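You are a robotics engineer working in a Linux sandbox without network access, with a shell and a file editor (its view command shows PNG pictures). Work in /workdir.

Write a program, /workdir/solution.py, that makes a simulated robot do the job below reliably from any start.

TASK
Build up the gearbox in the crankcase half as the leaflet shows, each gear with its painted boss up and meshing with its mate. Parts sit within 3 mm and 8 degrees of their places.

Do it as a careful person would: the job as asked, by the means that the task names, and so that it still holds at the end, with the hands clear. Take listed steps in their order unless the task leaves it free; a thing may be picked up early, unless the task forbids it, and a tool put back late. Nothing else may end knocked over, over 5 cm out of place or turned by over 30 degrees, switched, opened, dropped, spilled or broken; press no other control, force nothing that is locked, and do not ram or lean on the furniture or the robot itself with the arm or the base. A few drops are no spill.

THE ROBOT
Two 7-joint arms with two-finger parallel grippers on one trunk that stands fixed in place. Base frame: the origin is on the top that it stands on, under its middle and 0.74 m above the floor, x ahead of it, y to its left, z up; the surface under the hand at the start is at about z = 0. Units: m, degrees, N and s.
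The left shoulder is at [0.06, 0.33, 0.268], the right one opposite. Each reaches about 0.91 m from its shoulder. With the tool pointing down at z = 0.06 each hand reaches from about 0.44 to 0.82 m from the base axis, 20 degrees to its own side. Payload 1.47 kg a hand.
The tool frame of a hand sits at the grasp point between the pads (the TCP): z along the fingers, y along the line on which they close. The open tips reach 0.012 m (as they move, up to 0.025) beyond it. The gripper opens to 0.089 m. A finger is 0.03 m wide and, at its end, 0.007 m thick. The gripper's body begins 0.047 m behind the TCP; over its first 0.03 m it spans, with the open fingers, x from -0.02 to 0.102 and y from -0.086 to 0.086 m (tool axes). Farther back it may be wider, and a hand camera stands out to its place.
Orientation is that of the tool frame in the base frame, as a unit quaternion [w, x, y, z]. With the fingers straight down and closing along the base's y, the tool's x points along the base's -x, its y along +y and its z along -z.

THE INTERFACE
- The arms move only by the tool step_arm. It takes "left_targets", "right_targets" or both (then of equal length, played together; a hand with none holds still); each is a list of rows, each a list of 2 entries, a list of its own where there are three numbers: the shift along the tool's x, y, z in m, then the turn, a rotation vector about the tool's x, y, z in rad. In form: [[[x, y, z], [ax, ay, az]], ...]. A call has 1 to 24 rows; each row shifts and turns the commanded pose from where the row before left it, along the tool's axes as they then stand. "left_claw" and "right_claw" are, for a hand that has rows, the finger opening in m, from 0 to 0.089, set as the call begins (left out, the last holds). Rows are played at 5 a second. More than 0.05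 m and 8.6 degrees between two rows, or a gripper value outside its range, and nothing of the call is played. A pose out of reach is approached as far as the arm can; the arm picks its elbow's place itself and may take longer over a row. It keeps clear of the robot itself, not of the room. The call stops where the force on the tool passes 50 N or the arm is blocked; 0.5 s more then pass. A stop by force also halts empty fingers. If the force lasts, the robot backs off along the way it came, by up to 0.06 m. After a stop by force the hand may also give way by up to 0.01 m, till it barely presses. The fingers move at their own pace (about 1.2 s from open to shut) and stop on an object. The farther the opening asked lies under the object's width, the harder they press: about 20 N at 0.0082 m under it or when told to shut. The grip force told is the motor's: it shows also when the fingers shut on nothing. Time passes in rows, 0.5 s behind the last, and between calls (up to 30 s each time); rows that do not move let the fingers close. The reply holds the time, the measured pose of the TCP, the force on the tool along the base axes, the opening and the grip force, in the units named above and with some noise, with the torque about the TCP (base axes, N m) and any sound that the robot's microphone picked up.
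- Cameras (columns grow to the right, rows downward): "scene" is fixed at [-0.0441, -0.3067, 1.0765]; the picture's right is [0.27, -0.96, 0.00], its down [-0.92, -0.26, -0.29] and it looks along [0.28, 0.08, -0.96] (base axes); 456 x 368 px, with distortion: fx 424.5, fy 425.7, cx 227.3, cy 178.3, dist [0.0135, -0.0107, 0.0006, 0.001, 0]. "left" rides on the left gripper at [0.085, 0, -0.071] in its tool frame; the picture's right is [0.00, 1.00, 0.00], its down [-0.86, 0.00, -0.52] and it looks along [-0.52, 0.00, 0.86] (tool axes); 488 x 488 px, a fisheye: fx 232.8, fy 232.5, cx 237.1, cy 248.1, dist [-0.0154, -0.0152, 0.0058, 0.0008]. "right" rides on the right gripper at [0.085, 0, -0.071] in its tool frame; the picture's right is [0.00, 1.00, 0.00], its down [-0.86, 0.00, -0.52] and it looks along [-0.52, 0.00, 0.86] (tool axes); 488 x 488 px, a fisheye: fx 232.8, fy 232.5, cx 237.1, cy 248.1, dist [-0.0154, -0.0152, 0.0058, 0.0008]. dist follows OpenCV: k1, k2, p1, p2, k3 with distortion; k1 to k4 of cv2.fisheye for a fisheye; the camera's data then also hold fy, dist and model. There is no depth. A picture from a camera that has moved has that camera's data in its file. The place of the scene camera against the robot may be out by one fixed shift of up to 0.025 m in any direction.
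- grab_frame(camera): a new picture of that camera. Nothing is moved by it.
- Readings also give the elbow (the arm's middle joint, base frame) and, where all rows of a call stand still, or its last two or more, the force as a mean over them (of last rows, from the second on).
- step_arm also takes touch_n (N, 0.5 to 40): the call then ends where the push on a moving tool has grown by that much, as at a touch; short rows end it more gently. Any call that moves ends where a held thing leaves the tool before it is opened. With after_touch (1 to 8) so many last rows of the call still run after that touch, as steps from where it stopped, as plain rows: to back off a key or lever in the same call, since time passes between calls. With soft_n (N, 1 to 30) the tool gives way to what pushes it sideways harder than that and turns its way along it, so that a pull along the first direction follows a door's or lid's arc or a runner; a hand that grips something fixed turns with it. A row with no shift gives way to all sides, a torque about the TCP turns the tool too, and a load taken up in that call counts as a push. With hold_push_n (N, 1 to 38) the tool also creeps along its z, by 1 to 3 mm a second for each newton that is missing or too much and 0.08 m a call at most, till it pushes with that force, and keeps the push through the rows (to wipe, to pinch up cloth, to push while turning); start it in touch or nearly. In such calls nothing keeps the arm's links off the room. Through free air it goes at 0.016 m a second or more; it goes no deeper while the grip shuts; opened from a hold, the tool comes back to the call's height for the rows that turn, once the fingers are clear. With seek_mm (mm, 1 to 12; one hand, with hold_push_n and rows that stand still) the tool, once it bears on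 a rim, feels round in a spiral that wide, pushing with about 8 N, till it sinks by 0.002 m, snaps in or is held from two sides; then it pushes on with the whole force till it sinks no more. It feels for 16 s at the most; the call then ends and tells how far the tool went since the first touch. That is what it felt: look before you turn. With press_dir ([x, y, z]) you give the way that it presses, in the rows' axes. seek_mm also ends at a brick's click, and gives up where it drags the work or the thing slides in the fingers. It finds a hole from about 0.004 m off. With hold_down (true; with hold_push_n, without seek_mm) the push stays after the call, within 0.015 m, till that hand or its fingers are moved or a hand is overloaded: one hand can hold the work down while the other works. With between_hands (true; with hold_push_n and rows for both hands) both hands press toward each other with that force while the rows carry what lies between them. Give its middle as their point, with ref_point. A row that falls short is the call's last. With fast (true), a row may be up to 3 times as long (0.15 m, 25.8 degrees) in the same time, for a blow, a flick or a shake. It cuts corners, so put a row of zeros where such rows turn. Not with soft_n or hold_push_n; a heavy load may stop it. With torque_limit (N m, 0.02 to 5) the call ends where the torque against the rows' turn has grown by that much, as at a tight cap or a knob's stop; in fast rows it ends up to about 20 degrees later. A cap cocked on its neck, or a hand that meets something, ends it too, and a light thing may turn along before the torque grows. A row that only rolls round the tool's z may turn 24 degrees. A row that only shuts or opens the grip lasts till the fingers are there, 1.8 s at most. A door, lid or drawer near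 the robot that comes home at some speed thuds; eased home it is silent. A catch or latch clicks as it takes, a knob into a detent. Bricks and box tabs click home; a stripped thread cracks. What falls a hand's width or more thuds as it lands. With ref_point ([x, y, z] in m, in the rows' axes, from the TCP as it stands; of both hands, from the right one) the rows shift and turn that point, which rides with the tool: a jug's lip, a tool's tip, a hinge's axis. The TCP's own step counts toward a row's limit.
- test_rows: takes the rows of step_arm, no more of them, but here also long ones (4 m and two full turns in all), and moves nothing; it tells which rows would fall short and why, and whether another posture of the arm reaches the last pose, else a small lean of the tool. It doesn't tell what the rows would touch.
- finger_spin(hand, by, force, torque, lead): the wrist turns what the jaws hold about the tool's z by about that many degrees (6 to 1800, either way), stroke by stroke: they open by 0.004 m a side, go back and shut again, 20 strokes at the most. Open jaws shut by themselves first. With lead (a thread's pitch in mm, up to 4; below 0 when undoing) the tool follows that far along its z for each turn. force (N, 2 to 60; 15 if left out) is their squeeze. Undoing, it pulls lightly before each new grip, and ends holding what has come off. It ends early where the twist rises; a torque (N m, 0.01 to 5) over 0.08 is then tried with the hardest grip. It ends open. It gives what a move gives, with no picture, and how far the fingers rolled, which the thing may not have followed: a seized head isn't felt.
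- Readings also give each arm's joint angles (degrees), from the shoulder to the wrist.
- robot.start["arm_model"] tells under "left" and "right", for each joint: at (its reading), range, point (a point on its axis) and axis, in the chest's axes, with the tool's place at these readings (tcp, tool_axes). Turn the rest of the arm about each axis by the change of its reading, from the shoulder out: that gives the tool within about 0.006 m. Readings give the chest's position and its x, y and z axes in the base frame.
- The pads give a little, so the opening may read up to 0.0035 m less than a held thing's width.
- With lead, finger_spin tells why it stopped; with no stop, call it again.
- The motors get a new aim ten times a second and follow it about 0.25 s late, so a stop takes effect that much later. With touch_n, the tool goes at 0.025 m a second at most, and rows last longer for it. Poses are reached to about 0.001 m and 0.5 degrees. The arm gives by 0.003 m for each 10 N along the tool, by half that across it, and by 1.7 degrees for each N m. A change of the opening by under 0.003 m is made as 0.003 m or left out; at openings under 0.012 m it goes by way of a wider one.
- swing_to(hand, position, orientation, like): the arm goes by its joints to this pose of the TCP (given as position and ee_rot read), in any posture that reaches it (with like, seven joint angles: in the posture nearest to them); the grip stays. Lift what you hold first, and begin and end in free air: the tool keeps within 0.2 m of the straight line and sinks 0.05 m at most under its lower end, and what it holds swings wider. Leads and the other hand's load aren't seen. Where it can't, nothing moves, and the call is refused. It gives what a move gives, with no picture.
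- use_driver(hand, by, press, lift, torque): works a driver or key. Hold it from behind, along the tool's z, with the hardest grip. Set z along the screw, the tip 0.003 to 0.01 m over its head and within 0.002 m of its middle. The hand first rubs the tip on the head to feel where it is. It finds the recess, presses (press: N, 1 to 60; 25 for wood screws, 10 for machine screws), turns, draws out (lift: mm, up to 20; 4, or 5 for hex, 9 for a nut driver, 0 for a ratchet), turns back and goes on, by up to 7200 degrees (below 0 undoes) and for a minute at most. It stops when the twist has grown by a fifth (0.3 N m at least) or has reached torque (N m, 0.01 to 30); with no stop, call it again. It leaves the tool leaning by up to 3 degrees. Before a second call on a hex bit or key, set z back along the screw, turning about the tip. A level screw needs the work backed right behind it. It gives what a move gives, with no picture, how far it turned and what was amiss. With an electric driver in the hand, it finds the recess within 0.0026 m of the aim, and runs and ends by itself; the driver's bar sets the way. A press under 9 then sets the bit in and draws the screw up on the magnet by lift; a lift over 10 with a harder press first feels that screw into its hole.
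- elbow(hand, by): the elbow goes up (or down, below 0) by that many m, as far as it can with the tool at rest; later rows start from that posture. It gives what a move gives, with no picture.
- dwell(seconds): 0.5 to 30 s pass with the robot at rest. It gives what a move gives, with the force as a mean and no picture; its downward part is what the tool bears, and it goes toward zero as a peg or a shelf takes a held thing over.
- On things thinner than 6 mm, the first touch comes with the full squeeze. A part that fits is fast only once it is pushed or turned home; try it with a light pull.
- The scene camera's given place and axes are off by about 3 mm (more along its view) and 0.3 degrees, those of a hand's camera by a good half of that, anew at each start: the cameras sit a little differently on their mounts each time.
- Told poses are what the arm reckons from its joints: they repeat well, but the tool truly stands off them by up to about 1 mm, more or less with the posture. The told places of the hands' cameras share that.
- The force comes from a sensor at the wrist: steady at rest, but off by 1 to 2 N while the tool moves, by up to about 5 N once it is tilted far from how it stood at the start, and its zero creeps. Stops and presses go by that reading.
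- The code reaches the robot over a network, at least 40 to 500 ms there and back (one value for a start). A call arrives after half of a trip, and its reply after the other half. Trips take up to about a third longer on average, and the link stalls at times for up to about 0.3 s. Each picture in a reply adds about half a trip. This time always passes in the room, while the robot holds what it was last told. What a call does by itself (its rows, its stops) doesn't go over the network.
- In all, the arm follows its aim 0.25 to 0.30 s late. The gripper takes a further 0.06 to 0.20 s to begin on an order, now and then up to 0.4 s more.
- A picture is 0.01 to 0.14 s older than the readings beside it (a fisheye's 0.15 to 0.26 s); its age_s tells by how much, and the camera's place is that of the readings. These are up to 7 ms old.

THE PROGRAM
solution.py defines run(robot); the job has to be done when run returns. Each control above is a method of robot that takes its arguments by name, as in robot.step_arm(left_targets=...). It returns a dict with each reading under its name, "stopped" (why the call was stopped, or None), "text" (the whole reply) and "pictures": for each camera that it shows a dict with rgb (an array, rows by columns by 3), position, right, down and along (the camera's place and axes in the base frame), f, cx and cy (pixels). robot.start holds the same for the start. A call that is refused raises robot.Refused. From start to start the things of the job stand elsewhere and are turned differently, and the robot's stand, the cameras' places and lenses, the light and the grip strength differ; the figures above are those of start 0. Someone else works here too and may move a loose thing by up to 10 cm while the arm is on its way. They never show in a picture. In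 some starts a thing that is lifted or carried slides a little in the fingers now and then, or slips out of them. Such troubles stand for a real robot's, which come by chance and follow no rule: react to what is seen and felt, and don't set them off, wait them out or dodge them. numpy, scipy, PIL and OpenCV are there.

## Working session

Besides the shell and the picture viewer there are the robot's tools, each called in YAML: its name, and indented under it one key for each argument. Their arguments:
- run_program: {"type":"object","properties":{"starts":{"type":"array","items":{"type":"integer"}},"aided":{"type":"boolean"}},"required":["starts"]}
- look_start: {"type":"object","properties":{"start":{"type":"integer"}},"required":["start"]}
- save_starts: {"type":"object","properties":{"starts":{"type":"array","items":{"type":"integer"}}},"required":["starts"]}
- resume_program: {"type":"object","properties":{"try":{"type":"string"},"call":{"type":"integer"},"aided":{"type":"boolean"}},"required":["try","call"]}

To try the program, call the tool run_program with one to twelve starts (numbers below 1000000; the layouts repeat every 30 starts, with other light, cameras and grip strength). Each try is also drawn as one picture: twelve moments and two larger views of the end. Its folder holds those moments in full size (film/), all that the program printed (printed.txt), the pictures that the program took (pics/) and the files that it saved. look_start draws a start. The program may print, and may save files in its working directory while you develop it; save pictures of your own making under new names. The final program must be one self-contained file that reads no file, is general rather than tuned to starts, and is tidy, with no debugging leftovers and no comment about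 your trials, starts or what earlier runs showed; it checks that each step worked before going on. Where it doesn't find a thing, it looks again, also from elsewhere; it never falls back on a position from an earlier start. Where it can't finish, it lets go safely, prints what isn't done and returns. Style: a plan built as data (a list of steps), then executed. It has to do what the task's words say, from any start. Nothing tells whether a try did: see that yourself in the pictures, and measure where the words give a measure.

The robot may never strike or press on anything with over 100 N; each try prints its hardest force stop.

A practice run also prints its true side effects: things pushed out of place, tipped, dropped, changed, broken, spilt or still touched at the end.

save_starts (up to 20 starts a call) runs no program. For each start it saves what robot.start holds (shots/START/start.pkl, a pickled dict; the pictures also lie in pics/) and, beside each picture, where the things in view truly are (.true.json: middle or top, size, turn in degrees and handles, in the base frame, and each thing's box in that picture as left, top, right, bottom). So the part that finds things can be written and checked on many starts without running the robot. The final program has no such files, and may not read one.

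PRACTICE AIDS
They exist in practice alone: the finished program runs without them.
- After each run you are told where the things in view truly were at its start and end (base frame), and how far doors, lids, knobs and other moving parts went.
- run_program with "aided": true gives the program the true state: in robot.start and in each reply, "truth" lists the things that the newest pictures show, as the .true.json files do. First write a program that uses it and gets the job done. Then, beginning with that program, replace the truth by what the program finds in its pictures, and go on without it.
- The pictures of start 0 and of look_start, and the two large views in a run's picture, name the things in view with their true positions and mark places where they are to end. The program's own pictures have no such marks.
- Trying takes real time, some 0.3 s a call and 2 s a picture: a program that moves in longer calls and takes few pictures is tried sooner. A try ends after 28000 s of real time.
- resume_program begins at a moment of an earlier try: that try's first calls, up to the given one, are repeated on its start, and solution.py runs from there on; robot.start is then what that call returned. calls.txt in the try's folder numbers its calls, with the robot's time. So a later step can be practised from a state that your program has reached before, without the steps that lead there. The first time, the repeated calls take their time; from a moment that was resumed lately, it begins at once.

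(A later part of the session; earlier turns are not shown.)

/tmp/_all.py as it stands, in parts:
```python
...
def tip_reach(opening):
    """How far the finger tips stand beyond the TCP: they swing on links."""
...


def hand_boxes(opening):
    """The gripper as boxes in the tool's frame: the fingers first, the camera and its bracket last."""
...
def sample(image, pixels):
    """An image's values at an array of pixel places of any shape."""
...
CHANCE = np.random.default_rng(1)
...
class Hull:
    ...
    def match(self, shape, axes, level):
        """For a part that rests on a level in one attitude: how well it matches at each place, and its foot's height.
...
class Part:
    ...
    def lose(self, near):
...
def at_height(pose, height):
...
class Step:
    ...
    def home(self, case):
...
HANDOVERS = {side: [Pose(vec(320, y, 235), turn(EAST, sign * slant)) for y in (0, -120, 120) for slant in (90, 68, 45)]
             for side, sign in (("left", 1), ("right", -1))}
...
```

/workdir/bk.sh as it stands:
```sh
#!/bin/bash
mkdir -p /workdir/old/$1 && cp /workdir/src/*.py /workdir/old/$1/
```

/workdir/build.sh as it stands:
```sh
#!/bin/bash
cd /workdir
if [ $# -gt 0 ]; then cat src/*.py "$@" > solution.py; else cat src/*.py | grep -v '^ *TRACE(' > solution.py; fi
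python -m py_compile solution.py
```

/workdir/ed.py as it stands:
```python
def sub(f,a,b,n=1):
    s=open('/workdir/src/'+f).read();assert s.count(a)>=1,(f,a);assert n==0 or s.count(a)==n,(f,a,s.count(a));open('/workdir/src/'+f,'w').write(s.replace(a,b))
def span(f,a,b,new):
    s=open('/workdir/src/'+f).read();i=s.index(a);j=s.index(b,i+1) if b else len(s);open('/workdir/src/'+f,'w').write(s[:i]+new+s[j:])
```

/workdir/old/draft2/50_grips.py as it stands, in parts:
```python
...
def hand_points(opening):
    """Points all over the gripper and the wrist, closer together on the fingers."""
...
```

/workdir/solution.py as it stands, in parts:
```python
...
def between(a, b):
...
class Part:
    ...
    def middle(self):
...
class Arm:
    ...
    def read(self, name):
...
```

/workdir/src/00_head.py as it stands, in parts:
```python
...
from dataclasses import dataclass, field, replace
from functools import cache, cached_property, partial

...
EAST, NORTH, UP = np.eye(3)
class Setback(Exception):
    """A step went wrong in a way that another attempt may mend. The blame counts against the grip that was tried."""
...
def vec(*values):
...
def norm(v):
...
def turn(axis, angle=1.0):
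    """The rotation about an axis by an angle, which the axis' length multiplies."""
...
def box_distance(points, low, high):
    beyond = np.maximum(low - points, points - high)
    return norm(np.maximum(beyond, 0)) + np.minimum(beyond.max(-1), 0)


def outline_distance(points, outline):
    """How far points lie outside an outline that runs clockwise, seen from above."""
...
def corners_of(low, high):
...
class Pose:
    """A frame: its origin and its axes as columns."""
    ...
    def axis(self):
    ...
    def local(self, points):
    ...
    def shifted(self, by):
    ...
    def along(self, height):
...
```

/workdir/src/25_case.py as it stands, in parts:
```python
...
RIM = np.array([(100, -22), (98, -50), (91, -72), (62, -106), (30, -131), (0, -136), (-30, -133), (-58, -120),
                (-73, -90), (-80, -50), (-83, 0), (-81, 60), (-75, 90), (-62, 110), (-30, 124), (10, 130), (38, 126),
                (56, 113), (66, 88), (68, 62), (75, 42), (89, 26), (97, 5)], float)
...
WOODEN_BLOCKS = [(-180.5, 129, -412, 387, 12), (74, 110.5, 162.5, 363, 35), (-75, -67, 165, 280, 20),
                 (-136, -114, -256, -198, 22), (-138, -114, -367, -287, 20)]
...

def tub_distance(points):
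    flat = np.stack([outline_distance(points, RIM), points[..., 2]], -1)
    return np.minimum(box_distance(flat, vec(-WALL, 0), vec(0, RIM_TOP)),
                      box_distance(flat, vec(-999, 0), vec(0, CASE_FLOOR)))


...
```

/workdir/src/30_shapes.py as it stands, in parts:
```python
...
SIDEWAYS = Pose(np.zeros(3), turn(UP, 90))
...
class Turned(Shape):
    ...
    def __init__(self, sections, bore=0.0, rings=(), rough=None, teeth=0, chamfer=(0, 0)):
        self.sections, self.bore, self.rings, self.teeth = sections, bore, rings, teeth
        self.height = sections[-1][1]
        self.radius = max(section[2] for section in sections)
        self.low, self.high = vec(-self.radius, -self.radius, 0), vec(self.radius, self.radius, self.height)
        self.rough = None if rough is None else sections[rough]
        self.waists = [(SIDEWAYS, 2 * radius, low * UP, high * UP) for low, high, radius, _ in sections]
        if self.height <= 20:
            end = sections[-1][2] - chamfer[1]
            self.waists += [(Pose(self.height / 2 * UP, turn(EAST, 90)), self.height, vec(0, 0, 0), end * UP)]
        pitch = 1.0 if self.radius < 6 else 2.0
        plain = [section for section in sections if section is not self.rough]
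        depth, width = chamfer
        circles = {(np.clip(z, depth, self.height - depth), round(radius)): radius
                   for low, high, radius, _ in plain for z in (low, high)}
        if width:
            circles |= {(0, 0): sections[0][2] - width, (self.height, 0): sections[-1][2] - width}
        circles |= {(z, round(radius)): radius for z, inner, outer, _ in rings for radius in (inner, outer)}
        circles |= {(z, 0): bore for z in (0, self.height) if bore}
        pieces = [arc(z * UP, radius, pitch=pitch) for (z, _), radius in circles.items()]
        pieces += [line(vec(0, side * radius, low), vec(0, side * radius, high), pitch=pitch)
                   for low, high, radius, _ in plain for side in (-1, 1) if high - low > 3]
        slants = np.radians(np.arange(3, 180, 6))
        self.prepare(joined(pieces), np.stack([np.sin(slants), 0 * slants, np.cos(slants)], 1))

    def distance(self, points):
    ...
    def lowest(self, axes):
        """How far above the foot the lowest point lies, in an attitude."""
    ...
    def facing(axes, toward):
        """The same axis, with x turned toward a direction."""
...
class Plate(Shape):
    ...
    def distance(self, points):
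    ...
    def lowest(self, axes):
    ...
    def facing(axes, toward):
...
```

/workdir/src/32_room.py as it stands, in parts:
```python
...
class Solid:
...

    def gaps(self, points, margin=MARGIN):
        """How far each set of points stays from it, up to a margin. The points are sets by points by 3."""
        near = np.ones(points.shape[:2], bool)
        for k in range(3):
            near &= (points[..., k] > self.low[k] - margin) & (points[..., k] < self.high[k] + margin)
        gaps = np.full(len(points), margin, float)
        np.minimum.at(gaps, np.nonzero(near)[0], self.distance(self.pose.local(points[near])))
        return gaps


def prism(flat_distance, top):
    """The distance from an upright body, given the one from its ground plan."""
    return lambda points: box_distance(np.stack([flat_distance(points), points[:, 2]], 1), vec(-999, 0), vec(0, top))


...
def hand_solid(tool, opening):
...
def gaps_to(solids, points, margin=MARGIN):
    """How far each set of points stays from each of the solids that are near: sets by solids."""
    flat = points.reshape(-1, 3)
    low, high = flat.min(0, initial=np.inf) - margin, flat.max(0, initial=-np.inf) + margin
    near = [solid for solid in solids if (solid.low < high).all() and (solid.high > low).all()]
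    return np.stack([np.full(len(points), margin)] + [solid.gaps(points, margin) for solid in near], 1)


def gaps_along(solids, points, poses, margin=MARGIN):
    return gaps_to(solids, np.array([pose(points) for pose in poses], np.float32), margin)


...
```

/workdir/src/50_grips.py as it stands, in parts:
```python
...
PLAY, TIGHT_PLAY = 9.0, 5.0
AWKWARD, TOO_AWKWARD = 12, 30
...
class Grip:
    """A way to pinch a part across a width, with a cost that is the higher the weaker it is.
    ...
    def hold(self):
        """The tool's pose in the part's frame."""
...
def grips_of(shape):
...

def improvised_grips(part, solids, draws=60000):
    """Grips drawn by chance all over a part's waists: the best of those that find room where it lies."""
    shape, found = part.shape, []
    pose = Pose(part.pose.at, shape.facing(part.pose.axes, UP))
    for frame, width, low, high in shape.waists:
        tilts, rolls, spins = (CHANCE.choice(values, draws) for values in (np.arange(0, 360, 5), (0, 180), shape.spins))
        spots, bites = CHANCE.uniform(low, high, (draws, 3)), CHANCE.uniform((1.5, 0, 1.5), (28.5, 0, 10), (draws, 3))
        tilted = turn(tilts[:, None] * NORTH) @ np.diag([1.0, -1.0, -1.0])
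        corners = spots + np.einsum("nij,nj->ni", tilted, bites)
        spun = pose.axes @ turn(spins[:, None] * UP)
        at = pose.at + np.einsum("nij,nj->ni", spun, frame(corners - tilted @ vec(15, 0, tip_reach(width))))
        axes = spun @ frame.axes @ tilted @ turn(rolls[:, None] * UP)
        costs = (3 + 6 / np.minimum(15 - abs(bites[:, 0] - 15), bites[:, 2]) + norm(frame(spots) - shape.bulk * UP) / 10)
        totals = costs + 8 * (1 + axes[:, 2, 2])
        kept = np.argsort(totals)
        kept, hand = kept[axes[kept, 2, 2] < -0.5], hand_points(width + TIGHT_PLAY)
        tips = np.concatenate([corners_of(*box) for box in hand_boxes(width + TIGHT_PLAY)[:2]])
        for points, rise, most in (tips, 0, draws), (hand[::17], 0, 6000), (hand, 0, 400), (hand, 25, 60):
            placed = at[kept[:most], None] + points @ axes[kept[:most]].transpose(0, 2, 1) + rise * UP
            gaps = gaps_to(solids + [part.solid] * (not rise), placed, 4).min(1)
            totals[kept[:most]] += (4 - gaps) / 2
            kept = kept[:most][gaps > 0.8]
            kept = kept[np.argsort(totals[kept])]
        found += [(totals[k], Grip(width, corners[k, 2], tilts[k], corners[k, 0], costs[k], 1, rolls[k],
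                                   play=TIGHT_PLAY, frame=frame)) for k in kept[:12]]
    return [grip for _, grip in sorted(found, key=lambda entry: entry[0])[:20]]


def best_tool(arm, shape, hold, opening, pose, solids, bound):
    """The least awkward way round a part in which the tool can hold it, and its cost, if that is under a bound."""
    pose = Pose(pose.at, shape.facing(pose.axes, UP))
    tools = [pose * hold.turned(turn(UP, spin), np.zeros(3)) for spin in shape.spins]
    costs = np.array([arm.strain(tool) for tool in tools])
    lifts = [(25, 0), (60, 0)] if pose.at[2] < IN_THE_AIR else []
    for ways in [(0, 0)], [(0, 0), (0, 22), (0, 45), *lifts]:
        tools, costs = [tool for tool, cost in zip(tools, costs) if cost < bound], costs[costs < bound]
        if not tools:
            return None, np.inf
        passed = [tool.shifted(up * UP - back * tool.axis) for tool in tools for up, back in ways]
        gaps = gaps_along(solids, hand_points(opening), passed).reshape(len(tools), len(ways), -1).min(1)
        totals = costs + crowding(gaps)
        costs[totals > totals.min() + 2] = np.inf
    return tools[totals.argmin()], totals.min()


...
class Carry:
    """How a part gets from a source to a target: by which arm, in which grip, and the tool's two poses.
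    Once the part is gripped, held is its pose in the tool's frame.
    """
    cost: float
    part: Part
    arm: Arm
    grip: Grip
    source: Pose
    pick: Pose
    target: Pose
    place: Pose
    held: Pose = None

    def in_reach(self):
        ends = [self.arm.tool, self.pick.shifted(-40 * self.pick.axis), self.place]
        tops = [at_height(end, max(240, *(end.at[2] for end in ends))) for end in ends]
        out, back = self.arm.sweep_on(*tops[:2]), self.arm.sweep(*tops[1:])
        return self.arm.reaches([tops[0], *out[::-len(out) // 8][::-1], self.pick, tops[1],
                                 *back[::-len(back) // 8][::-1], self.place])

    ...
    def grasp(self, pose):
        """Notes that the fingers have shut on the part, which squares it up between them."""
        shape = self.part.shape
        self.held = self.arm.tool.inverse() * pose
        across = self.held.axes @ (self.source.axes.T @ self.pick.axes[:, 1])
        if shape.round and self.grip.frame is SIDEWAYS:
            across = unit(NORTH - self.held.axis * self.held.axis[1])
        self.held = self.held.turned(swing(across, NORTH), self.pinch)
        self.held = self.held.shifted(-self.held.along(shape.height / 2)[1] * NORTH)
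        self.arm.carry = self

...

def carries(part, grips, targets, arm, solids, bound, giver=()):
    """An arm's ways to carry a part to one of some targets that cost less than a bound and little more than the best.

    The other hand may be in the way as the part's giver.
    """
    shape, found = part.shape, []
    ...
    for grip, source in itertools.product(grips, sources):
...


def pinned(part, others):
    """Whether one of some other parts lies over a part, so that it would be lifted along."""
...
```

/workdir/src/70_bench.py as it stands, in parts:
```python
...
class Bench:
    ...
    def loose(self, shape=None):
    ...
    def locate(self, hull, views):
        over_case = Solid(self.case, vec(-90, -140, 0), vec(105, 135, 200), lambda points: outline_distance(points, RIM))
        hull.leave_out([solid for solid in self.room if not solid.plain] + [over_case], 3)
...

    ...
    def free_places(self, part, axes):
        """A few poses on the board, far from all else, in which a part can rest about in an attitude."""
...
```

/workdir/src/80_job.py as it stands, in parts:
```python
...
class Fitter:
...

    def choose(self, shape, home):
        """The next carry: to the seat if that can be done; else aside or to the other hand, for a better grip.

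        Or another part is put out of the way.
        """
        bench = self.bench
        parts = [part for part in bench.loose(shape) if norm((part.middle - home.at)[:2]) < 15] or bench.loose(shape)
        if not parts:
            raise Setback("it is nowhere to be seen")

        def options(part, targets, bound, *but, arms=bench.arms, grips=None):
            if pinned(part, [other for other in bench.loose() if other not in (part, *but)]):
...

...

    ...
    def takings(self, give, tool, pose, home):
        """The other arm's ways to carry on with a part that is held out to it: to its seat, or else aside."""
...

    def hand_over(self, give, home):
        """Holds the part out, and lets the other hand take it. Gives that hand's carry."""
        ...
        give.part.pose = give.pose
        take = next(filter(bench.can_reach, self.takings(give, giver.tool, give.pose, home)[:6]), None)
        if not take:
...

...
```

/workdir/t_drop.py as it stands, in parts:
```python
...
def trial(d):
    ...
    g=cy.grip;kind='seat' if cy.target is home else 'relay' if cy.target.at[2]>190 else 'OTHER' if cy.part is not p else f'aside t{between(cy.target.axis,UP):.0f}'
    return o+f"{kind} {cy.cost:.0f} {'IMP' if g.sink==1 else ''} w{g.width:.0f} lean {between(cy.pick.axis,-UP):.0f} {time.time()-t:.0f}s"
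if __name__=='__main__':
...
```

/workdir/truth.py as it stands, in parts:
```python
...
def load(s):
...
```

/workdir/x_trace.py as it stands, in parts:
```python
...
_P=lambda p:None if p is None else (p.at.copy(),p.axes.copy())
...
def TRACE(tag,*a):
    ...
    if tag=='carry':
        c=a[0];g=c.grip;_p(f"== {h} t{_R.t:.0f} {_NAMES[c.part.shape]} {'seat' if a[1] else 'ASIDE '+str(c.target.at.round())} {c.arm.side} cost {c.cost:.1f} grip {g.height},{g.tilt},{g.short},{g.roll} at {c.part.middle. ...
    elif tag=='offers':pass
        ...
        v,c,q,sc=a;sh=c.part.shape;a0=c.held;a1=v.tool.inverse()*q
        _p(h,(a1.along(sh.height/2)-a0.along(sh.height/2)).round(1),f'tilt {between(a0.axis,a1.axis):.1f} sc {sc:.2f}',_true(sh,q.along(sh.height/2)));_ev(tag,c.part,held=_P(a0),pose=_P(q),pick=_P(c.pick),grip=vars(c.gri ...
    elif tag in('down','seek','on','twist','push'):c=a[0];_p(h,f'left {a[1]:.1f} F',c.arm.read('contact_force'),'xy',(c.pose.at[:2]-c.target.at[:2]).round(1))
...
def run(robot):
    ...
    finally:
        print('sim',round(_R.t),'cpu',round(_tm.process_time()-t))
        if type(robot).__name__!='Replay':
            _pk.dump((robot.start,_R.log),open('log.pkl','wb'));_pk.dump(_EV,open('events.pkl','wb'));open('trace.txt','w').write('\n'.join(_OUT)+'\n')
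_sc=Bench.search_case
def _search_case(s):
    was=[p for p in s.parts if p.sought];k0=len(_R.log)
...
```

```bash
cd /workdir && cat > _a.py <<'E'
from ed import *
sub('00_head.py','cached_property, partial','cached_property, reduce')
sub('00_head.py','np.minimum(beyond.max(-1), 0)','np.minimum(reduce(np.maximum, np.moveaxis(beyond, -1, 0)), 0)')
sub('25_case.py','''def tub_distance(points):
    flat = np.stack([outline_distance(points, RIM), points[..., 2]], -1)
''','''RIM_MAP = outline_distance(np.dstack(np.meshgrid(np.arange(-250, 250), np.arange(-250, 250))), RIM).astype(np.float32)


def rim_distance(points):
    return sample(RIM_MAP, np.clip(points[..., :2] + 250, 0, 499))


def tub_distance(points):
    flat = np.stack([rim_distance(points), points[..., 2]], -1)
''')
sub('70_bench.py','lambda points: outline_distance(points, RIM))','rim_distance)')
span('32_room.py','''
    def gaps(self''','''

def prism(''','')
span('32_room.py','    flat = points.reshape(-1, 3)','def gaps_along','''    columns = np.ascontiguousarray(points.reshape(-1, 3).T)
    low, high = columns.min(1, initial=np.inf) - margin, columns.max(1, initial=-np.inf) + margin
    near = [solid for solid in solids if (solid.low < high).all() and (solid.high > low).all()]
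    gaps = np.full((len(near) + 1, len(points)), margin, float)
    for solid, row in zip(near, gaps):
        close = np.flatnonzero(columns[2] < solid.high[2] + margin)
        for values, least, most in zip(columns, solid.low - margin, solid.high + margin):
            close = close[(values[close] > least) & (values[close] < most)]
        np.minimum.at(row, close // points.shape[1], solid.distance(solid.pose.local(columns.T[close])))
    return gaps.T


''')
sub('30_shapes.py','''        if self.height <= 20:
''','''        self.waists += [(SIDEWAYS.shifted((radius + bore) / 2 * EAST), radius - bore, low * UP, high * UP)
                        for low, high, radius, _ in sections if bore]
        if self.height <= 20:
''')
span('50_grips.py','def improvised_grips(','def best_tool(','''def improvised_grips(part, solids, draws=80000):
    """Grips drawn by chance all over a part's waists: the best of those that find room where it lies."""
    shape, found = part.shape, []
    pose, thin = Pose(part.pose.at, shape.facing(part.pose.axes, UP)), shape.height < 3
    for frame, width, low, high in shape.waists:
        tilts, rolls, spins = (CHANCE.choice(values, draws) for values in (range(0, 360, 5), (0, 180), shape.spins))
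        inward, deep = np.exp(CHANCE.uniform(np.log(0.5 if thin else 1.5), np.log((15, 10)), (draws, 2))).T
        bites = np.stack([15 + (15 - inward) * CHANCE.choice((-1, 1), draws), 0 * deep, deep], 1)
        spots, tilted = CHANCE.uniform(low, high, (draws, 3)), turn(tilts[:, None] * NORTH) @ np.diag([1.0, -1.0, -1.0])
        corners, spun = spots + np.einsum("nij,nj->ni", tilted, bites), pose.axes @ turn(spins[:, None] * UP)
        at = pose.at + np.einsum("nij,nj->ni", spun, frame(corners - tilted @ vec(15, 0, tip_reach(width))))
        axes = spun @ frame.axes @ tilted @ turn(rolls[:, None] * UP)
        costs = 3 + 5 / np.sqrt(np.minimum(inward, deep)) + norm(frame(spots) - shape.bulk * UP) / 10
        totals, kept = costs + 8 * (1 + axes[:, 2, 2]), np.flatnonzero(axes[:, 2, 2] < -0.5)
        hand = hand_points(width + TIGHT_PLAY)
        tips = np.concatenate([corners_of(*box) for box in hand_boxes(width + TIGHT_PLAY)[:2]])
        for points, rise, most in (tips, 0, draws), (hand[::17], 0, 6000), (hand, 0, 600), (hand, 25, 100):
            kept = kept[np.argsort(totals[kept])[:most]]
            placed = at[kept, None] + points @ axes[kept].transpose(0, 2, 1) + rise * UP
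            gaps = gaps_to(solids + [part.solid] * (not rise), placed, 3).min(1)
            totals[kept] -= gaps / 2
            kept = kept[gaps > 0.8]
        found += [(totals[k], Grip(width, corners[k, 2], tilts[k], corners[k, 0], costs[k], 1.5, rolls[k],
                                   2 if thin else PLAY, TIGHT_PLAY, frame)) for k in kept[:12]]
    return [grip for _, grip in sorted(found, key=lambda entry: entry[0])[:20]]


''')
sub('50_grips.py','''        if shape.round and self.grip.frame is SIDEWAYS:
''','''        if shape.round and abs(self.held.axis[1]) < 0.7:
''')
sub('50_grips.py','''        self.held = self.held.shifted(-self.held.along(shape.height / 2)[1] * NORTH)
''','''        middle = shape.height / 2 * UP
        self.held = self.held.shifted((self.grip.hold.local(middle) - self.held(middle)) * NORTH)
''')
sub('50_grips.py','''    target: Pose
    place: Pose
''','''    target: Pose = None
    place: Pose = None
''')
span('50_grips.py','def carries(','def pinned(','''def takings(part, pose, grips, arms, solids):
    """The ways in which some arms can take a part that lies at a pose, as carries that have no target yet."""
    shape, found = part.shape, []
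    sources = [pose] + [pose * Pose(shape.height * UP, turn(EAST, 180))] * bool(shape.reversible)
    for grip, arm, source in itertools.product(grips, arms, sources):
        spent = grip.cost + 2 * part.mishaps[arm, grip]
        pick, cost = best_tool(arm, shape, grip.hold, grip.opening, source, solids, TOO_AWKWARD - spent)
        if spent + cost < TOO_AWKWARD:
            found.append(Carry(spent + cost, part, arm, grip, source, pick))
    return found


def by_cost(carries):
    return sorted(carries, key=lambda carry: carry.cost)


def aimed(takes, targets, solids, bound):
    """Carries aimed at one of some targets, that cost less than a bound and little more than their arm's best."""
    found = []
    for take, target in itertools.product(by_cost(takes), targets):
        left = min([bound] + [carry.cost + 4 for carry in found if carry.arm is take.arm]) - take.cost
        if left > 0:
            place, cost = best_tool(take.arm, take.part.shape, take.grip.hold, take.grip.opening, target, solids, left)
            if cost < left:
                found.append(replace(take, cost=take.cost + cost, target=target, place=place))
    return by_cost(found)


''')
open('src/75_choice.py','w').write('''

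# ---------------------------------------------------------------- choosing the next carry

class Choice:
    """The ways to bring a part nearer to its seat, as things lie now. Each gives the carries under a bound of cost."""

    def __init__(self, bench, home):
        self.bench, self.home = bench, home
        self.takes = cache(self.takes)

    def best(self, parts):
        """The first carry in reach, by the plainest way."""
        ways = [(way, bound) for bound in (AWKWARD, TOO_AWKWARD) for way in (self.direct, self.aside, self.relayed)]
        for way, bound in ways + [(self.fetched, 1.5 * TOO_AWKWARD), (self.cleared, TOO_AWKWARD)]:
            if carry := self.first_in_reach([carry for part in parts for carry in way(part, bound)]):
                return carry
        return None

    def first_in_reach(self, carries):
        return next(filter(self.bench.can_reach, by_cost(carries)[:12]), None)

    def takes(self, part, *but):
        bench = self.bench
        if pinned(part, [other for other in bench.loose() if other not in (part, *but)]):
            return []
        return takings(part, part.pose, grips_of(part.shape), bench.arms, bench.solids(part, *but))

    def neighbours(self, part):
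        return [other for other in self.bench.loose() if other is not part and norm(other.middle - part.middle) < 120]

    def direct(self, part, bound, *but):
        """Straight to the seat."""
        return aimed(self.takes(part, *but), [self.home], self.bench.solids(part, *but), bound)

    def put_by(self, part, takes, attitudes, bound):
        """To a free place, in the first of some attitudes that will do."""
        for axes in attitudes if takes else ():
            if found := aimed(takes, self.bench.free_places(part, axes), self.bench.solids(part), bound):
                return found
        return []

    def aside(self, part, bound):
        """Upright to a free place, for a better grip; or a neighbour that is in the way goes there."""
        found = self.put_by(part, self.takes(part), [np.eye(3)], bound)
        for other in self.neighbours(part):
            if self.direct(part, bound, other):
                found += self.put_by(other, self.takes(other), [np.eye(3), other.pose.axes], bound)
        return found

    def relayed(self, part, bound):
        """Out to the other hand, which turns it over."""
        found = []
        for arm in self.bench.arms if part.pose.axis[2] < 0.6 and not part.shape.reversible else ():
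            takes = [take for take in self.takes(part) if take.arm is arm]
            for give in aimed(takes, HANDOVERS[arm.side], self.bench.solids(part), bound)[:10]:
                if takers := self.takers(give, give.place, give.target, 2):
                    found.append(replace(give, cost=give.cost + by_cost(takers)[0].cost))
        return found

    def takers(self, give, tool, pose, count=None):
        solids = self.bench.solids(give.part) + [hand_solid(tool, give.grip.opening)]
        return takings(give.part, pose, grips_of(give.part.shape)[:count], [give.arm.other], solids)

    def taken_over(self, give):
        """The other hand's carry for a part that is held out to it: to the seat, or else aside."""
        part, takes = give.part, self.takers(give, give.arm.tool, give.pose)
        return (self.first_in_reach(aimed(takes, [self.home], self.bench.solids(part), TOO_AWKWARD))
                or self.first_in_reach(self.put_by(part, takes, [np.eye(3)], TOO_AWKWARD)))

    def fetched(self, part, bound):
        """Out into the open, by any grip that finds room: set down flat if that allows it, else as the part lies."""
        bench, solids = self.bench, self.bench.solids(part)
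        takes = self.takes(part) + takings(part, part.pose, improvised_grips(part, solids), bench.arms, solids)
        height = WOODEN_BLOCKS[0][-1] + 6 - part.shape.lowest(part.pose.axes)
        as_it_lies = [at_height(Pose(place.at, part.pose.axes), height) for place in bench.free_places(part, part.pose.axes)]
        return self.put_by(part, takes, [np.eye(3), part.pose.axes], bound) or aimed(takes, as_it_lies, solids, bound)

    def cleared(self, part, bound):
        """Any neighbour to a free place."""
        return [carry for other in self.neighbours(part)
                for carry in self.put_by(other, self.takes(other), [np.eye(3), other.pose.axes], bound)]
''')
span('80_job.py','    def choose(','    def hand_over(','''    def choose(self, shape, home):
        """The next carry for one of the parts of a shape."""
        bench = self.bench
        parts = [part for part in bench.loose(shape) if norm((part.middle - home.at)[:2]) < 15] or bench.loose(shape)
        if carry := Choice(bench, home).best(parts):
            return carry
        for part in parts:
            part.lose(part.middle)
        raise Setback("no grip on it is in reach" if parts else "it is nowhere to be seen")

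''')
sub('80_job.py','take = next(filter(bench.can_reach, self.takings(give, giver.tool, give.pose, home)[:6]), None)','take = Choice(bench, home).taken_over(give)')
E
python _a.py && ./build.sh x_trace.py; sed -i "s/'IMP' if g.sink==1 else ''/'IMP' if g.cost%.5 else ''/" t_drop.py; export OMP_NUM_THREADS=1 OPENBLAS_NUM_THREADS=1; timeout 570 python t_drop.py run > /tmp/d1.txt; wc -l /tmp/d1.txt; grep -c FAIL /tmp/d1.txt; grep -E 'FAIL|OTHER|washer|dowel|strainer' /tmp/d1.txt
```

```text
144 /tmp/d1.txt
21
11 thrust washer [24. 37. 37.] t0 aside t0 18 IMP w6 lean 45 3s
12 thrust washer [-55. -51.  37.] t0 FAIL 3s
15 dowel [ 72. -46.  41.] t90 FAIL 4s
16 dowel [ -10. -121.   41.] t90 FAIL 2s
17 oil strainer [-71.  24.  53.] t157 aside t180 8 IMP w44 lean 3 1s
29 thrust washer [37. 16. 37.] t180 aside t180 20 IMP w27 lean 0 3s
30 thrust washer [ -23. -120.   48.] t57 OTHER 0  w10 lean 0 11s
33 dowel [ 14. 113.  46.] t0 aside t0 8 IMP w10 lean 10 4s
34 dowel [ 96. -88.  17.] t90 FAIL 4s
35 oil strainer [41. 39. 39.] t90 FAIL 1s
47 thrust washer [56. 11. 37.] t180 aside t180 18 IMP w6 lean 20 3s
48 thrust washer [52. 14. 37.] t0 FAIL 3s
51 dowel [-36. -76.  41.] t90 FAIL 3s
52 dowel [41. 20. 41.] t90 aside t90 15 IMP w10 lean 40 6s
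53 oil strainer [ 61. -51.  39.] t90 FAIL 1s
65 thrust washer [ 39. -37.  37.] t0 FAIL 3s
66 thrust washer [40.  1. 37.] t180 FAIL 3s
69 dowel [ 18. 112.  46.] t53 aside t0 14 IMP w10 lean 17 5s
70 dowel [ 53. -53.  46.] t1 aside t0 9 IMP w10 lean 5 5s
71 oil strainer [12. 78. 65.] t1 seat 1  w44 lean 1 0s
83 thrust washer [-50. -32.  45.] t41 FAIL 4s
84 thrust washer [50. 46. 37.] t0 seat 10  w27 lean 32 2s
87 dowel [ 50. -92.  41.] t90 FAIL 4s
88 dowel [51. 53. 46.] t0 seat 8  w10 lean 15 2s
89 oil strainer [46. 63. 48.] t55 aside t90 16 IMP w44 lean 0 1s
101 thrust washer [-26.  86.  49.] t0 seat 7  w27 lean 32 1s
102 thrust washer [40. 97. 37.] t0 FAIL 2s
105 dowel [ 12. -28. 124.] t90 FAIL 2s
106 dowel [-65. -49.  46.] t180 aside t180 9 IMP w10 lean 15 4s
107 oil strainer [34. 28. 38.] t90 FAIL 1s
119 thrust washer [43. 92. 37.] t0 FAIL 2s
120 thrust washer [37. 21. 37.] t0 aside t0 18 IMP w27 lean 0 4s
123 dowel [ -51. -102.   46.] t0 FAIL 2s
124 dowel [57. 49. 41.] t90 FAIL 3s
125 oil strainer [ -3. -29. 138.] t90 aside t90 5  w34 lean 50 3s
137 thrust washer [-37. -23.  43.] t30 FAIL 3s
138 thrust washer [65. 23. 37.] t180 FAIL 2s
141 dowel [-66.  27.  41.] t90 FAIL 3s
142 dowel [-62.  54.  41.] t90 aside t90 12 IMP w10 lean 0 8s
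143 oil strainer [39. 57. 53.] t1 aside t0 6 IMP w5 lean 15 1s
```

```bash
cd /workdir && ./build.sh x_trace.py x_drop.py && ./bk.sh draft5
```

```text
(no output)
```

run_program:
  starts: [17,5]
  aided: true

```text
start 17: the program crashed; ended at 1084 s after 448 calls; force stops 0; side effects: none; picture: runs/024_start17/film.png
truly, at the start (base frame, m): shaft bearing middle [0.2, -0.046, 0.018], turned -167.0 degrees; shaft bearing middle [0.229, 0.399, 0.018], turned -1.0 degrees; main shaft middle [0.461, 0.235, 0.065], turned -90.0 degrees; lay shaft middle [0.462, 0.285, 0.065], turned -90.0 degrees; white marked lay gear middle [0.448, -0.18, 0.02], turned -90.0 degrees; red marked main gear middle [0.512, 0.308, 0.014], turned -61.0 degrees; red marked lay gear middle [0.438, -0.308, 0.02], turned -122.0 degrees; yellow marked main gear middle [0.368, 0.308, 0.02], turned 98.0 degrees; yellow marked lay gear middle [0.362, -0.148, 0.02], turned -23.0 degrees; blue marked main gear middle [0.517, 0.399, 0.015], turned 129.0 degrees; blue marked lay gear middle [0.332, -0.297, 0.02], turned -107.0 degrees; thrust washer middle [0.298, 0.24, 0.021], turned -90.0 degrees; thrust washer middle [0.298, 0.3, 0.021], turned -90.0 degrees; shift drum middle [0.39, 0.404, 0.058], turned 64.0 degrees; kick start spindle middle [0.329, 0.221, 0.056], turned 52.0 degrees; oil strainer middle [0.243, -0.18, 0.029], turned -90.0 degrees
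truly, at the end (base frame, m): main shaft middle [0.369, 0.046, 0.09], turned -100.0 degrees; lay shaft middle [0.369, 0.005, 0.09], turned -144.0 degrees; white marked lay gear middle [0.369, 0.005, 0.071], turned -143.0 degrees; red marked main gear middle [0.369, 0.046, 0.087], turned 144.0 degrees; red marked lay gear middle [0.4, -0.058, 0.051], turned 63.0 degrees; yellow marked main gear middle [0.368, 0.308, 0.02], turned 98.0 degrees; yellow marked lay gear middle [0.362, -0.148, 0.02], turned -23.0 degrees; blue marked main gear middle [0.517, 0.399, 0.015], turned 129.0 degrees; blue marked lay gear middle [0.332, -0.297, 0.02], turned -107.0 degrees; thrust washer middle [0.298, 0.24, 0.021], turned -90.0 degrees; thrust washer middle [0.298, 0.3, 0.021], turned -90.0 degrees; shift drum middle [0.39, 0.404, 0.058], turned 64.0 degrees; kick start spindle middle [0.329, 0.221, 0.056], turned 52.0 degrees; oil strainer middle [0.243, -0.18, 0.029], turned -90.0 degrees; hollow dowel middle [0.211, -0.112, 0.022], turned 132.0 degrees; hollow dowel middle [0.243, -0.305, 0.022], turned -90.0 degrees
[53] main shaft's bearing: it slipped out of the fingers
[159] white lay gear: it is not where it was
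[182] white lay gear: it slipped out of the fingers
[246] red main gear: it slipped out of the fingers
[306] red lay gear: it slipped out of the fingers
[346] red lay gear: it is not where it was
[393] red lay gear: it slipped out of the fingers
[431] red lay gear: it lies otherwise than it seemed
[444] red lay gear: it slipped out of the fingers
[448] Not done: red lay gear, yellow main gear, yellow lay gear, blue main gear, blue lay gear, main shaft's thrust washer, lay shaft's thrust washer, shift drum, kick start spindle, far dowel, near dowel, oil strainer
[448] sim 1084 cpu 119
Traceback (most recent call last):
  File "solution.py", line 2212, in run
    _pk.dump((robot.start,_R.log),open('log.pkl','wb'));_pk.dump(_EV,open('events.pkl','wb'));open('trace.txt','w').write('\n'.join(_OUT)+'\n')
                                                        ~~~~~~~~^^^^^^^^^^^^^^^^^^^^^^^^^^^^^
_pickle.PicklingError: Can't pickle <class '<run_path>.Pose'>: import of module '<run_path>' failed

start 5: the program crashed; ended at 2099 s after 948 calls; force stops 0; side effects: gb kick was dropped, not set down; gb lay white was dropped, not set down; gb main blue was dropped, not set down; gb lay blue was dropped, not set down; gb lay yellow was dropped, not set down; gb lay was dropped, not set down; picture: runs/024_start5/film.png
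truly, at the start (base frame, m): shaft bearing middle [0.141, 0.199, 0.018], turned 85.0 degrees; shaft bearing middle [0.163, 0.487, 0.018], turned 2.0 degrees; main shaft middle [0.439, 0.44, 0.064], turned 24.0 degrees; lay shaft middle [0.412, 0.385, 0.065], turned -90.0 degrees; white marked lay gear middle [0.398, -0.08, 0.02], turned -90.0 degrees; red marked main gear middle [0.333, 0.335, 0.02], turned -90.0 degrees; red marked lay gear middle [0.46, -0.192, 0.017], turned 26.0 degrees; yellow marked main gear middle [0.352, 0.419, 0.02], turned -128.0 degrees; yellow marked lay gear middle [0.317, -0.102, 0.02], turned 59.0 degrees; blue marked main gear middle [0.358, 0.504, 0.02], turned -178.0 degrees; blue marked lay gear middle [0.304, -0.196, 0.02], turned -177.0 degrees; thrust washer middle [0.248, 0.34, 0.021], turned -90.0 degrees; thrust washer middle [0.248, 0.4, 0.021], turned -90.0 degrees; shift drum middle [0.251, 0.469, 0.058], turned -147.0 degrees; kick start spindle middle [0.283, 0.349, 0.056], turned 62.0 degrees; oil strainer middle [0.193, -0.08, 0.029], turned -90.0 degrees
truly, at the end (base frame, m): shaft bearing middle [0.319, 0.146, 0.056], turned -146.0 degrees; main shaft middle [0.319, 0.147, 0.09], turned -71.0 degrees; lay shaft middle [0.319, 0.105, 0.09], turned -96.0 degrees; white marked lay gear middle [0.32, 0.104, 0.071], turned -27.0 degrees; red marked lay gear middle [0.319, 0.105, 0.087], turned 100.0 degrees; yellow marked lay gear middle [0.319, 0.105, 0.103], turned 100.0 degrees; blue marked main gear middle [0.319, 0.147, 0.119], turned -143.0 degrees; blue marked lay gear middle [0.319, 0.104, 0.119], turned 61.0 degrees; thrust washer middle [0.323, 0.259, 0.046], turned -71.0 degrees; thrust washer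 middle [0.319, 0.147, 0.128], turned -94.0 degrees; shift drum middle [0.379, 0.129, 0.084], turned 169.0 degrees; kick start spindle middle [0.307, 0.046, 0.082], turned 130.0 degrees; oil strainer middle [0.402, -0.154, 0.015], turned 127.0 degrees; hollow dowel middle [0.394, 0.234, 0.06], turned -13.0 degrees; hollow dowel middle [0.281, 0.157, 0.041], turned -128.0 degrees; blue work shirt middle [0.241, 0.684, 0.048], its own corners (two of the hem, then the upper outer ends) [[0.233, 0.779, 0.008], [0.26, 0.674, 0.006], [0.111, 0.765, 0.016], [0.301, 0.753, 0.005]], the middle of its top edge [0.207, 0.573, 0.008], 12% lying open
[124] lay shaft: it slipped out of the fingers
[132] lay shaft: no grip on it is in reach
[196] white lay gear: it slipped out of the fingers
[309] yellow lay gear: something is not where it was
[331] yellow lay gear: it slipped out of the fingers
[401] blue main gear: it slipped out of the fingers
[466] blue lay gear: it slipped out of the fingers
[498] blue lay gear: the fingers did not close on it
[577] lay shaft's thrust washer: it slipped out of the fingers
[592] lay shaft's thrust washer: it is not where it was
[608] lay shaft's thrust washer: something is not where it was
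[628] lay shaft's thrust washer: it is not where it was
[647] lay shaft's thrust washer: it lies otherwise than it seemed
[647] GAVE UP lay shaft's thrust washer
[679] kick start spindle: it slipped out of the fingers
[754] far dowel: it slipped out of the fingers
[794] near dowel: the fingers met something
[794] near dowel: no grip on it is in reach
[806] near dowel: no grip on it is in reach
[847] near dowel: it slipped out of the fingers
[847] GAVE UP near dowel
[863] oil strainer: it slipped out of the fingers
[945] GAVE UP oil strainer
[948] The gearbox is built up.
[948] sim 2099 cpu 236
Traceback (most recent call last):
  File "solution.py", line 2212, in run
    _pk.dump((robot.start,_R.log),open('log.pkl','wb'));_pk.dump(_EV,open('events.pkl','wb'));open('trace.txt','w').write('\n'.join(_OUT)+'\n')
                                                        ~~~~~~~~^^^^^^^^^^^^^^^^^^^^^^^^^^^^^
_pickle.PicklingError: Can't pickle <class '<run_path>.Pose'>: import of module '<run_path>' failed
```

```bash
cd /workdir && python - <<'E'
s=open('x_trace.py').read()
s=s.replace("grip=vars(c.grip)","grip={**vars(c.grip),'frame':_P(c.grip.frame)}")
s=s.replace("""        if type(robot).__name__!='Replay':
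            _pk.dump((robot.start,_R.log),open('log.pkl','wb'));_pk.dump(_EV,open('events.pkl','wb'));open('trace.txt','w').write('\\n'.join(_OUT)+'\\n')""",
"""        open('trace.txt','w').write('\\n'.join(_OUT)+'\\n')
        if type(robot).__name__!='Replay':_pk.dump((robot.start,_R.log),open('log.pkl','wb'))
        _pk.dump(_EV,open('events.pkl','wb'))""")
s=s.replace("grip {g.height},{g.tilt},{g.short},{g.roll} at {c.part.middle.round()}","grip w{g.width:.0f},{g.height:.1f},{g.tilt},{g.short:.1f},{g.roll} at {(c.part.middle-_F.bench.case.at).round()} lean {between(c.pick.axis,-UP):.0f}")
s=s.replace("str(c.target.at.round())","str((c.target.at-_F.bench.case.at).round())+f' t{between(c.target.axis,UP):.0f}'")
open('x_trace.py','w').write(s)
E
./build.sh x_trace.py x_drop.py; cat > rp.py <<'E'
import pickle,sys,os,runpy
class Replay:
    class Refused(Exception):pass
    def __init__(s,run):s.start,s.log=pickle.load(open('log.pkl','rb'))[:2];s.k=0
    def __getattr__(s,n):
        def g(**k):
            m,kw,r=s.log[s.k];s.k+=1
            if m!=n:raise SystemExit(f'diverged at {s.k}: {n} vs {m}')
            if isinstance(r,str):raise s.Refused(r)
            return r
        return g
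os.chdir('/workdir/runs/'+sys.argv[1]);runpy.run_path('/workdir/solution.py')['run'](Replay(sys.argv[1]))
E
export OMP_NUM_THREADS=1 OPENBLAS_NUM_THREADS=1; (python rp.py 024_start17 | tail -2) & python rp.py 024_start5 | tail -2; wait
```

```text
[448] Not done: red lay gear, yellow main gear, yellow lay gear, blue main gear, blue lay gear, main shaft's thrust washer, lay shaft's thrust washer, shift drum, kick start spindle, far dowel, near dowel, oil strainer
[448] sim 1084 cpu 105
[948] The gearbox is built up.
[948] sim 2099 cpu 218
```

```bash
cd /workdir && cat > tr.sh <<'E'
#!/bin/bash
# tr.sh run from to
awk -v a=$2 -v b=$3 '{if(match($0,/\[[0-9]+\]/)){k=substr($0,RSTART+1,RLENGTH-2)+0} if(k>=a&&k<=b)print}' /workdir/runs/$1/trace.txt | grep -vE "${4:-\] (mouth|push|tamp)}" | sed 's/  */ /g' | cut -c1-190
E
chmod +x tr.sh; ./tr.sh 024_start17 150 182;./tr.sh 024_start17 245 448
```

```text
 [153] seat rise -1 sc 0.63 at0 0.63 share 0.86 true d[ 0. -0.2 -0.4] t0
== [155] carry t333 white lay gear seat right cost 1.2 grip w24,9.3,0,15.0,0 at [ 78. -227. 20.] lean 0 tilt 0 twist 4>38
 [159] inspect [ 1.8 -1.3 0. ] tilt 0.0 score 0.41 0.13 was 0.84 true d[80.6 53.7 0.1] t0
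>>> [159] white lay gear: it is not where it was
 [167] locate white lay gear 0.87 [ 368. -235. 20.] t0 true d[0.2 0.2 0.1] t0
== [170] carry t370 white lay gear seat left cost 1.5 grip w24,9.3,0,15.0,0 at [ -1. -282. 20.] lean 0 tilt 0 twist 4>-19
 [175] inspect [-0.1 0.3 -0. ] tilt 0.0 score 0.89 0.89 was 0.87 true d[0.2 0.5 0.1] t0
 [178] closed gap 24.0 force 19.1 off [-0.1 -0.1 0.9]
 snd 181 heard: thud
 FORCED DROP white lay gear [ -2. -103. 187.]
>>> [182] white lay gear: it slipped out of the fingers
>>> [246] red main gear: it slipped out of the fingers
 [255] locate MISSING red main gear
 [271] in case red main gear 0.68 [43. 52. 44.] t0 true d[0.5 0.4 0.1] t0
== [274] carry t626 red main gear seat left cost 5.2 grip w24,9.8,20,2.0,0 at [43. 52. 44.] lean 20 tilt 0 twist 23>-19
 [278] inspect [-0.3 0.3 -0. ] tilt 0.0 score 0.77 0.73 was 0.68 true d[0.2 0.6 0.1] t0
 [281] closed gap 24.0 force 22.4 off [ 0.6 -0.2 0. ]
 [284] held [-0.1 0.2 0.2] tilt 0.2 sc 0.60 true d[-0.6 0.5 0.2] t1
 [287] down left -0.2 F [0.2 0.3 0.6] xy [-0.4 -0.5]
 [292] seat rise -2 sc 0.82 at0 0.82 share 0.80 true d[-0. 0.8 0.1] t0
== [295] carry t670 red lay gear seat right cost 0.0 grip w24,9.3,0,15.0,0 at [ 69. -355. 20.] lean 0 tilt 0 twist -1>28
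 [299] inspect [ 0.1 0. -0. ] tilt 0.0 score 0.94 0.95 was 0.75 true d[ 0.1 -0.1 0.1] t0
 [302] closed gap 24.0 force 20.5 off [-0.2 0.4 0.8]
 FORCED DROP red lay gear [-12. -41. 186.]
>>> [306] red lay gear: it slipped out of the fingers
 [308] seat rise -3 sc 0.21 at0 0.21 share 0.82 true d[-32. 61.8 36.1] t149
 [310] seat rise -3 sc 0.23 at0 0.23 share 0.82 true d[-32. 61.8 36.1] t149
 [312] seat rise -3 sc 0.23 at0 0.23 share 0.82 true d[-32. 61.8 36.1] t149
 [322] locate MISSING red lay gear
 [338] in case red lay gear 0.53 [ 31. -101. 51.] t161 true d[-0.7 2.8 0.3] t149
== [341] carry t796 red lay gear ASIDE [-131. 133. 28.] t180 left cost 8.9 grip w21,-11.2,150,-25.3,180 at [ 31. -101. 51.] lean 16 tilt 161 twist 2>-13
 [344] review red lay gear 0.46/0.53
 [346] inspect [0.2 1. 2.3] tilt 158.7 score 0.35 0.34 was 0.53 true d[-0.5 3.8 2.6] t149
>>> [346] red lay gear: it is not where it was
 [360] locate MISSING red lay gear
 [380] in case red lay gear 0.63 [ 32. -104. 51.] t152 true d[-0.5 0. -0.5] t149
== [383] carry t912 red lay gear ASIDE [-131. 133. 28.] t180 left cost 8.6 grip w21,-9.2,155,-26.2,180 at [ 32. -104. 51.] lean 30 tilt 152 twist -55>-13
 [388] inspect [ 0.1 -0.5 -0. ] tilt 146.3 score 0.59 0.62 was 0.63 true d[-0.4 -0.4 -0.5] t149
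 [391] closed gap 21.1 force 19.7 off [-0. -1. -0.3]
 ! 392 stopped in row 4 (left hand): the held thing left the tool; the commanded pose is now the measured one
>>> [393] red lay gear: it slipped out of the fingers
 [404] locate MISSING red lay gear
 [424] in case red lay gear 0.52 [ 32. -102. 52.] t161 true d[-1. 2.7 0.6] t148
== [426] carry t1026 red lay gear ASIDE [ 80. -242. 28.] t180 right cost 8.8 grip w21,-14.2,140,-22.3,0 at [ 32. -102. 52.] lean 28 tilt 161 twist 101>57
 [429] review red lay gear 0.44/0.52
 [431] inspect [ 0.7 -3. -1.4] tilt 151.3 score 0.60 0.65 was 0.52 true d[-0.3 -0.3 -0.8] t148
>>> [431] red lay gear: it lies otherwise than it seemed
== [434] carry t1052 red lay gear ASIDE [-131. 133. 28.] t180 left cost 8.8 grip w21,-17.5,135,-21.2,180 at [ 33. -105. 50.] lean 16 tilt 151 twist -4>-51
 [439] inspect [-0.6 -0. 0.6] tilt 145.2 score 0.53 0.42 was 0.60 true d[-0.9 -0.3 -0.2] t148
 [442] closed gap 21.6 force 21.0 off [0.4 0.2 1. ]
 ! 443 stopped in row 5 (left hand): the held thing left the tool; the commanded pose is now the measured one
>>> [444] red lay gear: it slipped out of the fingers
>>> [448] Not done: red lay gear, yellow main gear, yellow lay gear, blue main gear, blue lay gear, main shaft's thrust washer, lay shaft's thrust washer, shift drum, kick start spindle, far
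>>> [448] sim 1084 cpu 105
```

```bash
cd /workdir && ./tr.sh 024_start5 123 235 '\] (mouth|push|tamp|seat|down|closed)'; echo ...; ./tr.sh 024_start5 330 530 '\] (mouth|push|tamp|seat|down)'
```

```text
>>> [124] lay shaft: it slipped out of the fingers
 [132] locate lay shaft 0.60 [487. 251. 10.] t90 true d[ 97.6 50.1 -55.3] t90
>>> [132] lay shaft: no grip on it is in reach
 [141] locate lay shaft 0.50 [492. 252. 22.] t90 true d[102.7 50.9 -43.3] t90
 [158] in case lay shaft 0.56 [70. 55. 66.] t90 true d[-0.5 0.9 0.7] t90
== [159] carry t362 lay shaft seat right cost 4.9 grip w15,70.0,90,-6.0,180 at [70. 55. 66.] lean 20 tilt 90 twist -23>49
 [164] inspect [ 0.6 -1.1 -0.8] tilt 90.4 score 0.55 0.55 was 0.56 true d[ 0.1 -0.3 -0.1] t90
 [171] held [-1.1 -0. 0.1] tilt 0.4 sc 0.40 true d[-0. 1. -1.8] t0
== [184] carry t427 white lay gear seat left cost 1.0 grip w24,9.3,0,15.0,0 at [ 79. -227. 20.] lean 0 tilt 0 twist 2>-24
 [189] inspect [ 1. -0.5 0. ] tilt 0.0 score 0.84 0.85 was 0.76 true d[-0.1 -0.2 0.1] t0
 FORCED DROP white lay gear [ 20. -139. 186.]
>>> [196] white lay gear: it slipped out of the fingers
 [204] locate white lay gear 0.83 [346. -21. 27.] t13 true d[-0.8 0.5 0.3] t13
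== [207] carry t477 white lay gear seat right cost 1.3 grip w24,9.3,0,15.0,0 at [ 28. -168. 27.] lean 13 tilt 13 twist 21>36
 [212] inspect [-0.1 -0.4 -0.2] tilt 12.0 score 0.89 0.92 was 0.83 true d[-0.9 0.1 0.1] t13
 [219] held [ 0.1 -0. 0.2] tilt 1.0 sc 0.87 true d[ 0.3 -0.1 -0.4] t3
 [223] twist left -0.1 F [ 1.7 -1.4 2.3] xy [0.2 0.1]
== [233] carry t528 red main gear seat left cost 0.1 grip w24,9.8,0,15.0,0 at [ 15. 188. 20.] lean 0 tilt 0 twist 27>-20
...
>>> [331] yellow lay gear: it slipped out of the fingers
 [348] locate MISSING yellow lay gear
 [364] in case yellow lay gear 0.68 [ 26. -96. 54.] t22 true d[-0.4 0.2 0.4] t24
== [368] carry t814 yellow lay gear seat left cost 0.9 grip w24,9.3,0,15.0,0 at [ 26. -96. 54.] lean 22 tilt 22 twist -16>-44
 [373] inspect [ 0.2 0.1 -0.5] tilt 19.9 score 0.72 0.79 was 0.68 true d[-0.2 0.3 -0.1] t24
 [376] closed gap 24.1 force 19.7 off [ 0. 0.9 -0.1]
 [379] held [-0.1 -0.2 1.1] tilt 4.1 sc 0.74 true d[ 0.4 1.2 -0.9] t5
 [383] on left 5.3 F [ 0.3 -1.8 -1.9] xy [ 0.4 -1.2]
 [384] twist left -0.7 F [1.5 0.7 2.8] xy [-0.2 -0.6]
== [390] carry t854 blue main gear seat left cost 0.9 grip w24,9.3,0,15.0,0 at [ 40. 357. 20.] lean 0 tilt 0 twist -57>-20
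 [394] inspect [-0.1 -0.2 -0. ] tilt 0.0 score 1.02 1.02 was 0.79 true d[-0.1 -0.4 0.1] t0
 [397] closed gap 24.1 force 20.6 off [ 0.8 -0.3 1. ]
 snd 400 heard: thud
 FORCED DROP blue main gear [ 21. 22. 186.]
>>> [401] blue main gear: it slipped out of the fingers
 [417] locate MISSING blue main gear
 [434] in case blue main gear 0.70 [39. 51. 51.] t16 true d[-0.7 -0.2 0.1] t19
== [435] carry t956 blue main gear seat right cost 0.3 grip w24,9.3,0,15.0,0 at [39. 51. 51.] lean 16 tilt 16 twist -43>3
 [440] inspect [-0.4 -0.3 -0.3] tilt 18.7 score 0.73 0.74 was 0.70 true d[-1. -0.4 -0.2] t19
 [443] closed gap 24.1 force 20.9 off [0.2 0.5 0.5]
 [446] held [-0.1 0.1 0.2] tilt 0.5 sc 0.78 true d[ 0.2 -0.1 -0.7] t0
== [455] carry t992 blue lay gear seat right cost 0.3 grip w24,9.3,0,15.0,0 at [ -14. -344. 20.] lean 0 tilt 0 twist 4>36
 [459] inspect [-0.3 0.5 0. ] tilt 0.0 score 0.82 0.83 was 0.67 true d[ 0.1 -0.3 0.1] t0
 [462] closed gap 24.1 force 21.1 off [ 0.1 -0.3 0.9]
 snd 465 heard: thud
 FORCED DROP blue lay gear [ 7. -103. 187.]
>>> [466] blue lay gear: it slipped out of the fingers
 [476] locate blue lay gear 0.94 [356. -54. 20.] t180 true d[-0. -0. 0.1] t180
== [479] carry t1051 blue lay gear ASIDE [ 2. -27. 235.] t90 right cost 6.6 grip w42,9.0,180,-15.0,0 at [ 38. -201. 20.] lean 0 tilt 180 twist -5>4
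 [484] inspect [ 0.3 0. -0. ] tilt 180.0 score 0.92 0.84 was 0.94 true d[ 0.3 -0. 0.1] t180
 [487] closed gap 41.6 force 21.0 off [-0.2 -0.4 0.1]
 [490] held [ 1.5 -0.1 -0.9] tilt 10.5 sc 0.56 true d[ 1. -0.6 1.3] t90
== [492] carry t1078 blue lay gear seat left cost 2.2 grip w24,9.3,0,15.0,0 at [ 4. -20. 235.] lean 84 tilt 84 twist 29>-44
 [496] closed gap 33.6 force 24.2 off [0.4 1. 0.6]
>>> [498] blue lay gear: the fingers did not close on it
 [501] held [-1.1 0.1 -0.2] tilt 11.7 sc 0.87 true d[0.4 0.2 0.8] t170
== [507] carry t1107 blue lay gear ASIDE [ 2. -27. 235.] t90 right cost 6.6 grip w42,9.0,180,-15.0,0 at [ 7. -212. 20.] lean 0 tilt 180 twist 1>4
 [511] inspect [-0.1 -0.5 -0. ] tilt 180.0 score 0.87 0.90 was 0.00 true d[-0.1 -0.4 0.1] t180
 [514] closed gap 41.6 force 19.4 off [ 0.2 -0.4 -0.3]
 [517] held [ 0.8 -0.1 -0.1] tilt 0.5 sc 0.68 true d[ 1. -0.2 1. ] t90
== [518] carry t1130 blue lay gear seat left cost 2.6 grip w24,9.3,0,15.0,0 at [ 2. -19. 235.] lean 90 tilt 90 twist 35>-44
 [522] closed gap 24.1 force 21.5 off [-0.8 -0.7 0.8]
 [530] held [-0.3 0. -1.6] tilt 6.3 sc 0.72 true d[0.2 0.5 1.2] t1
```

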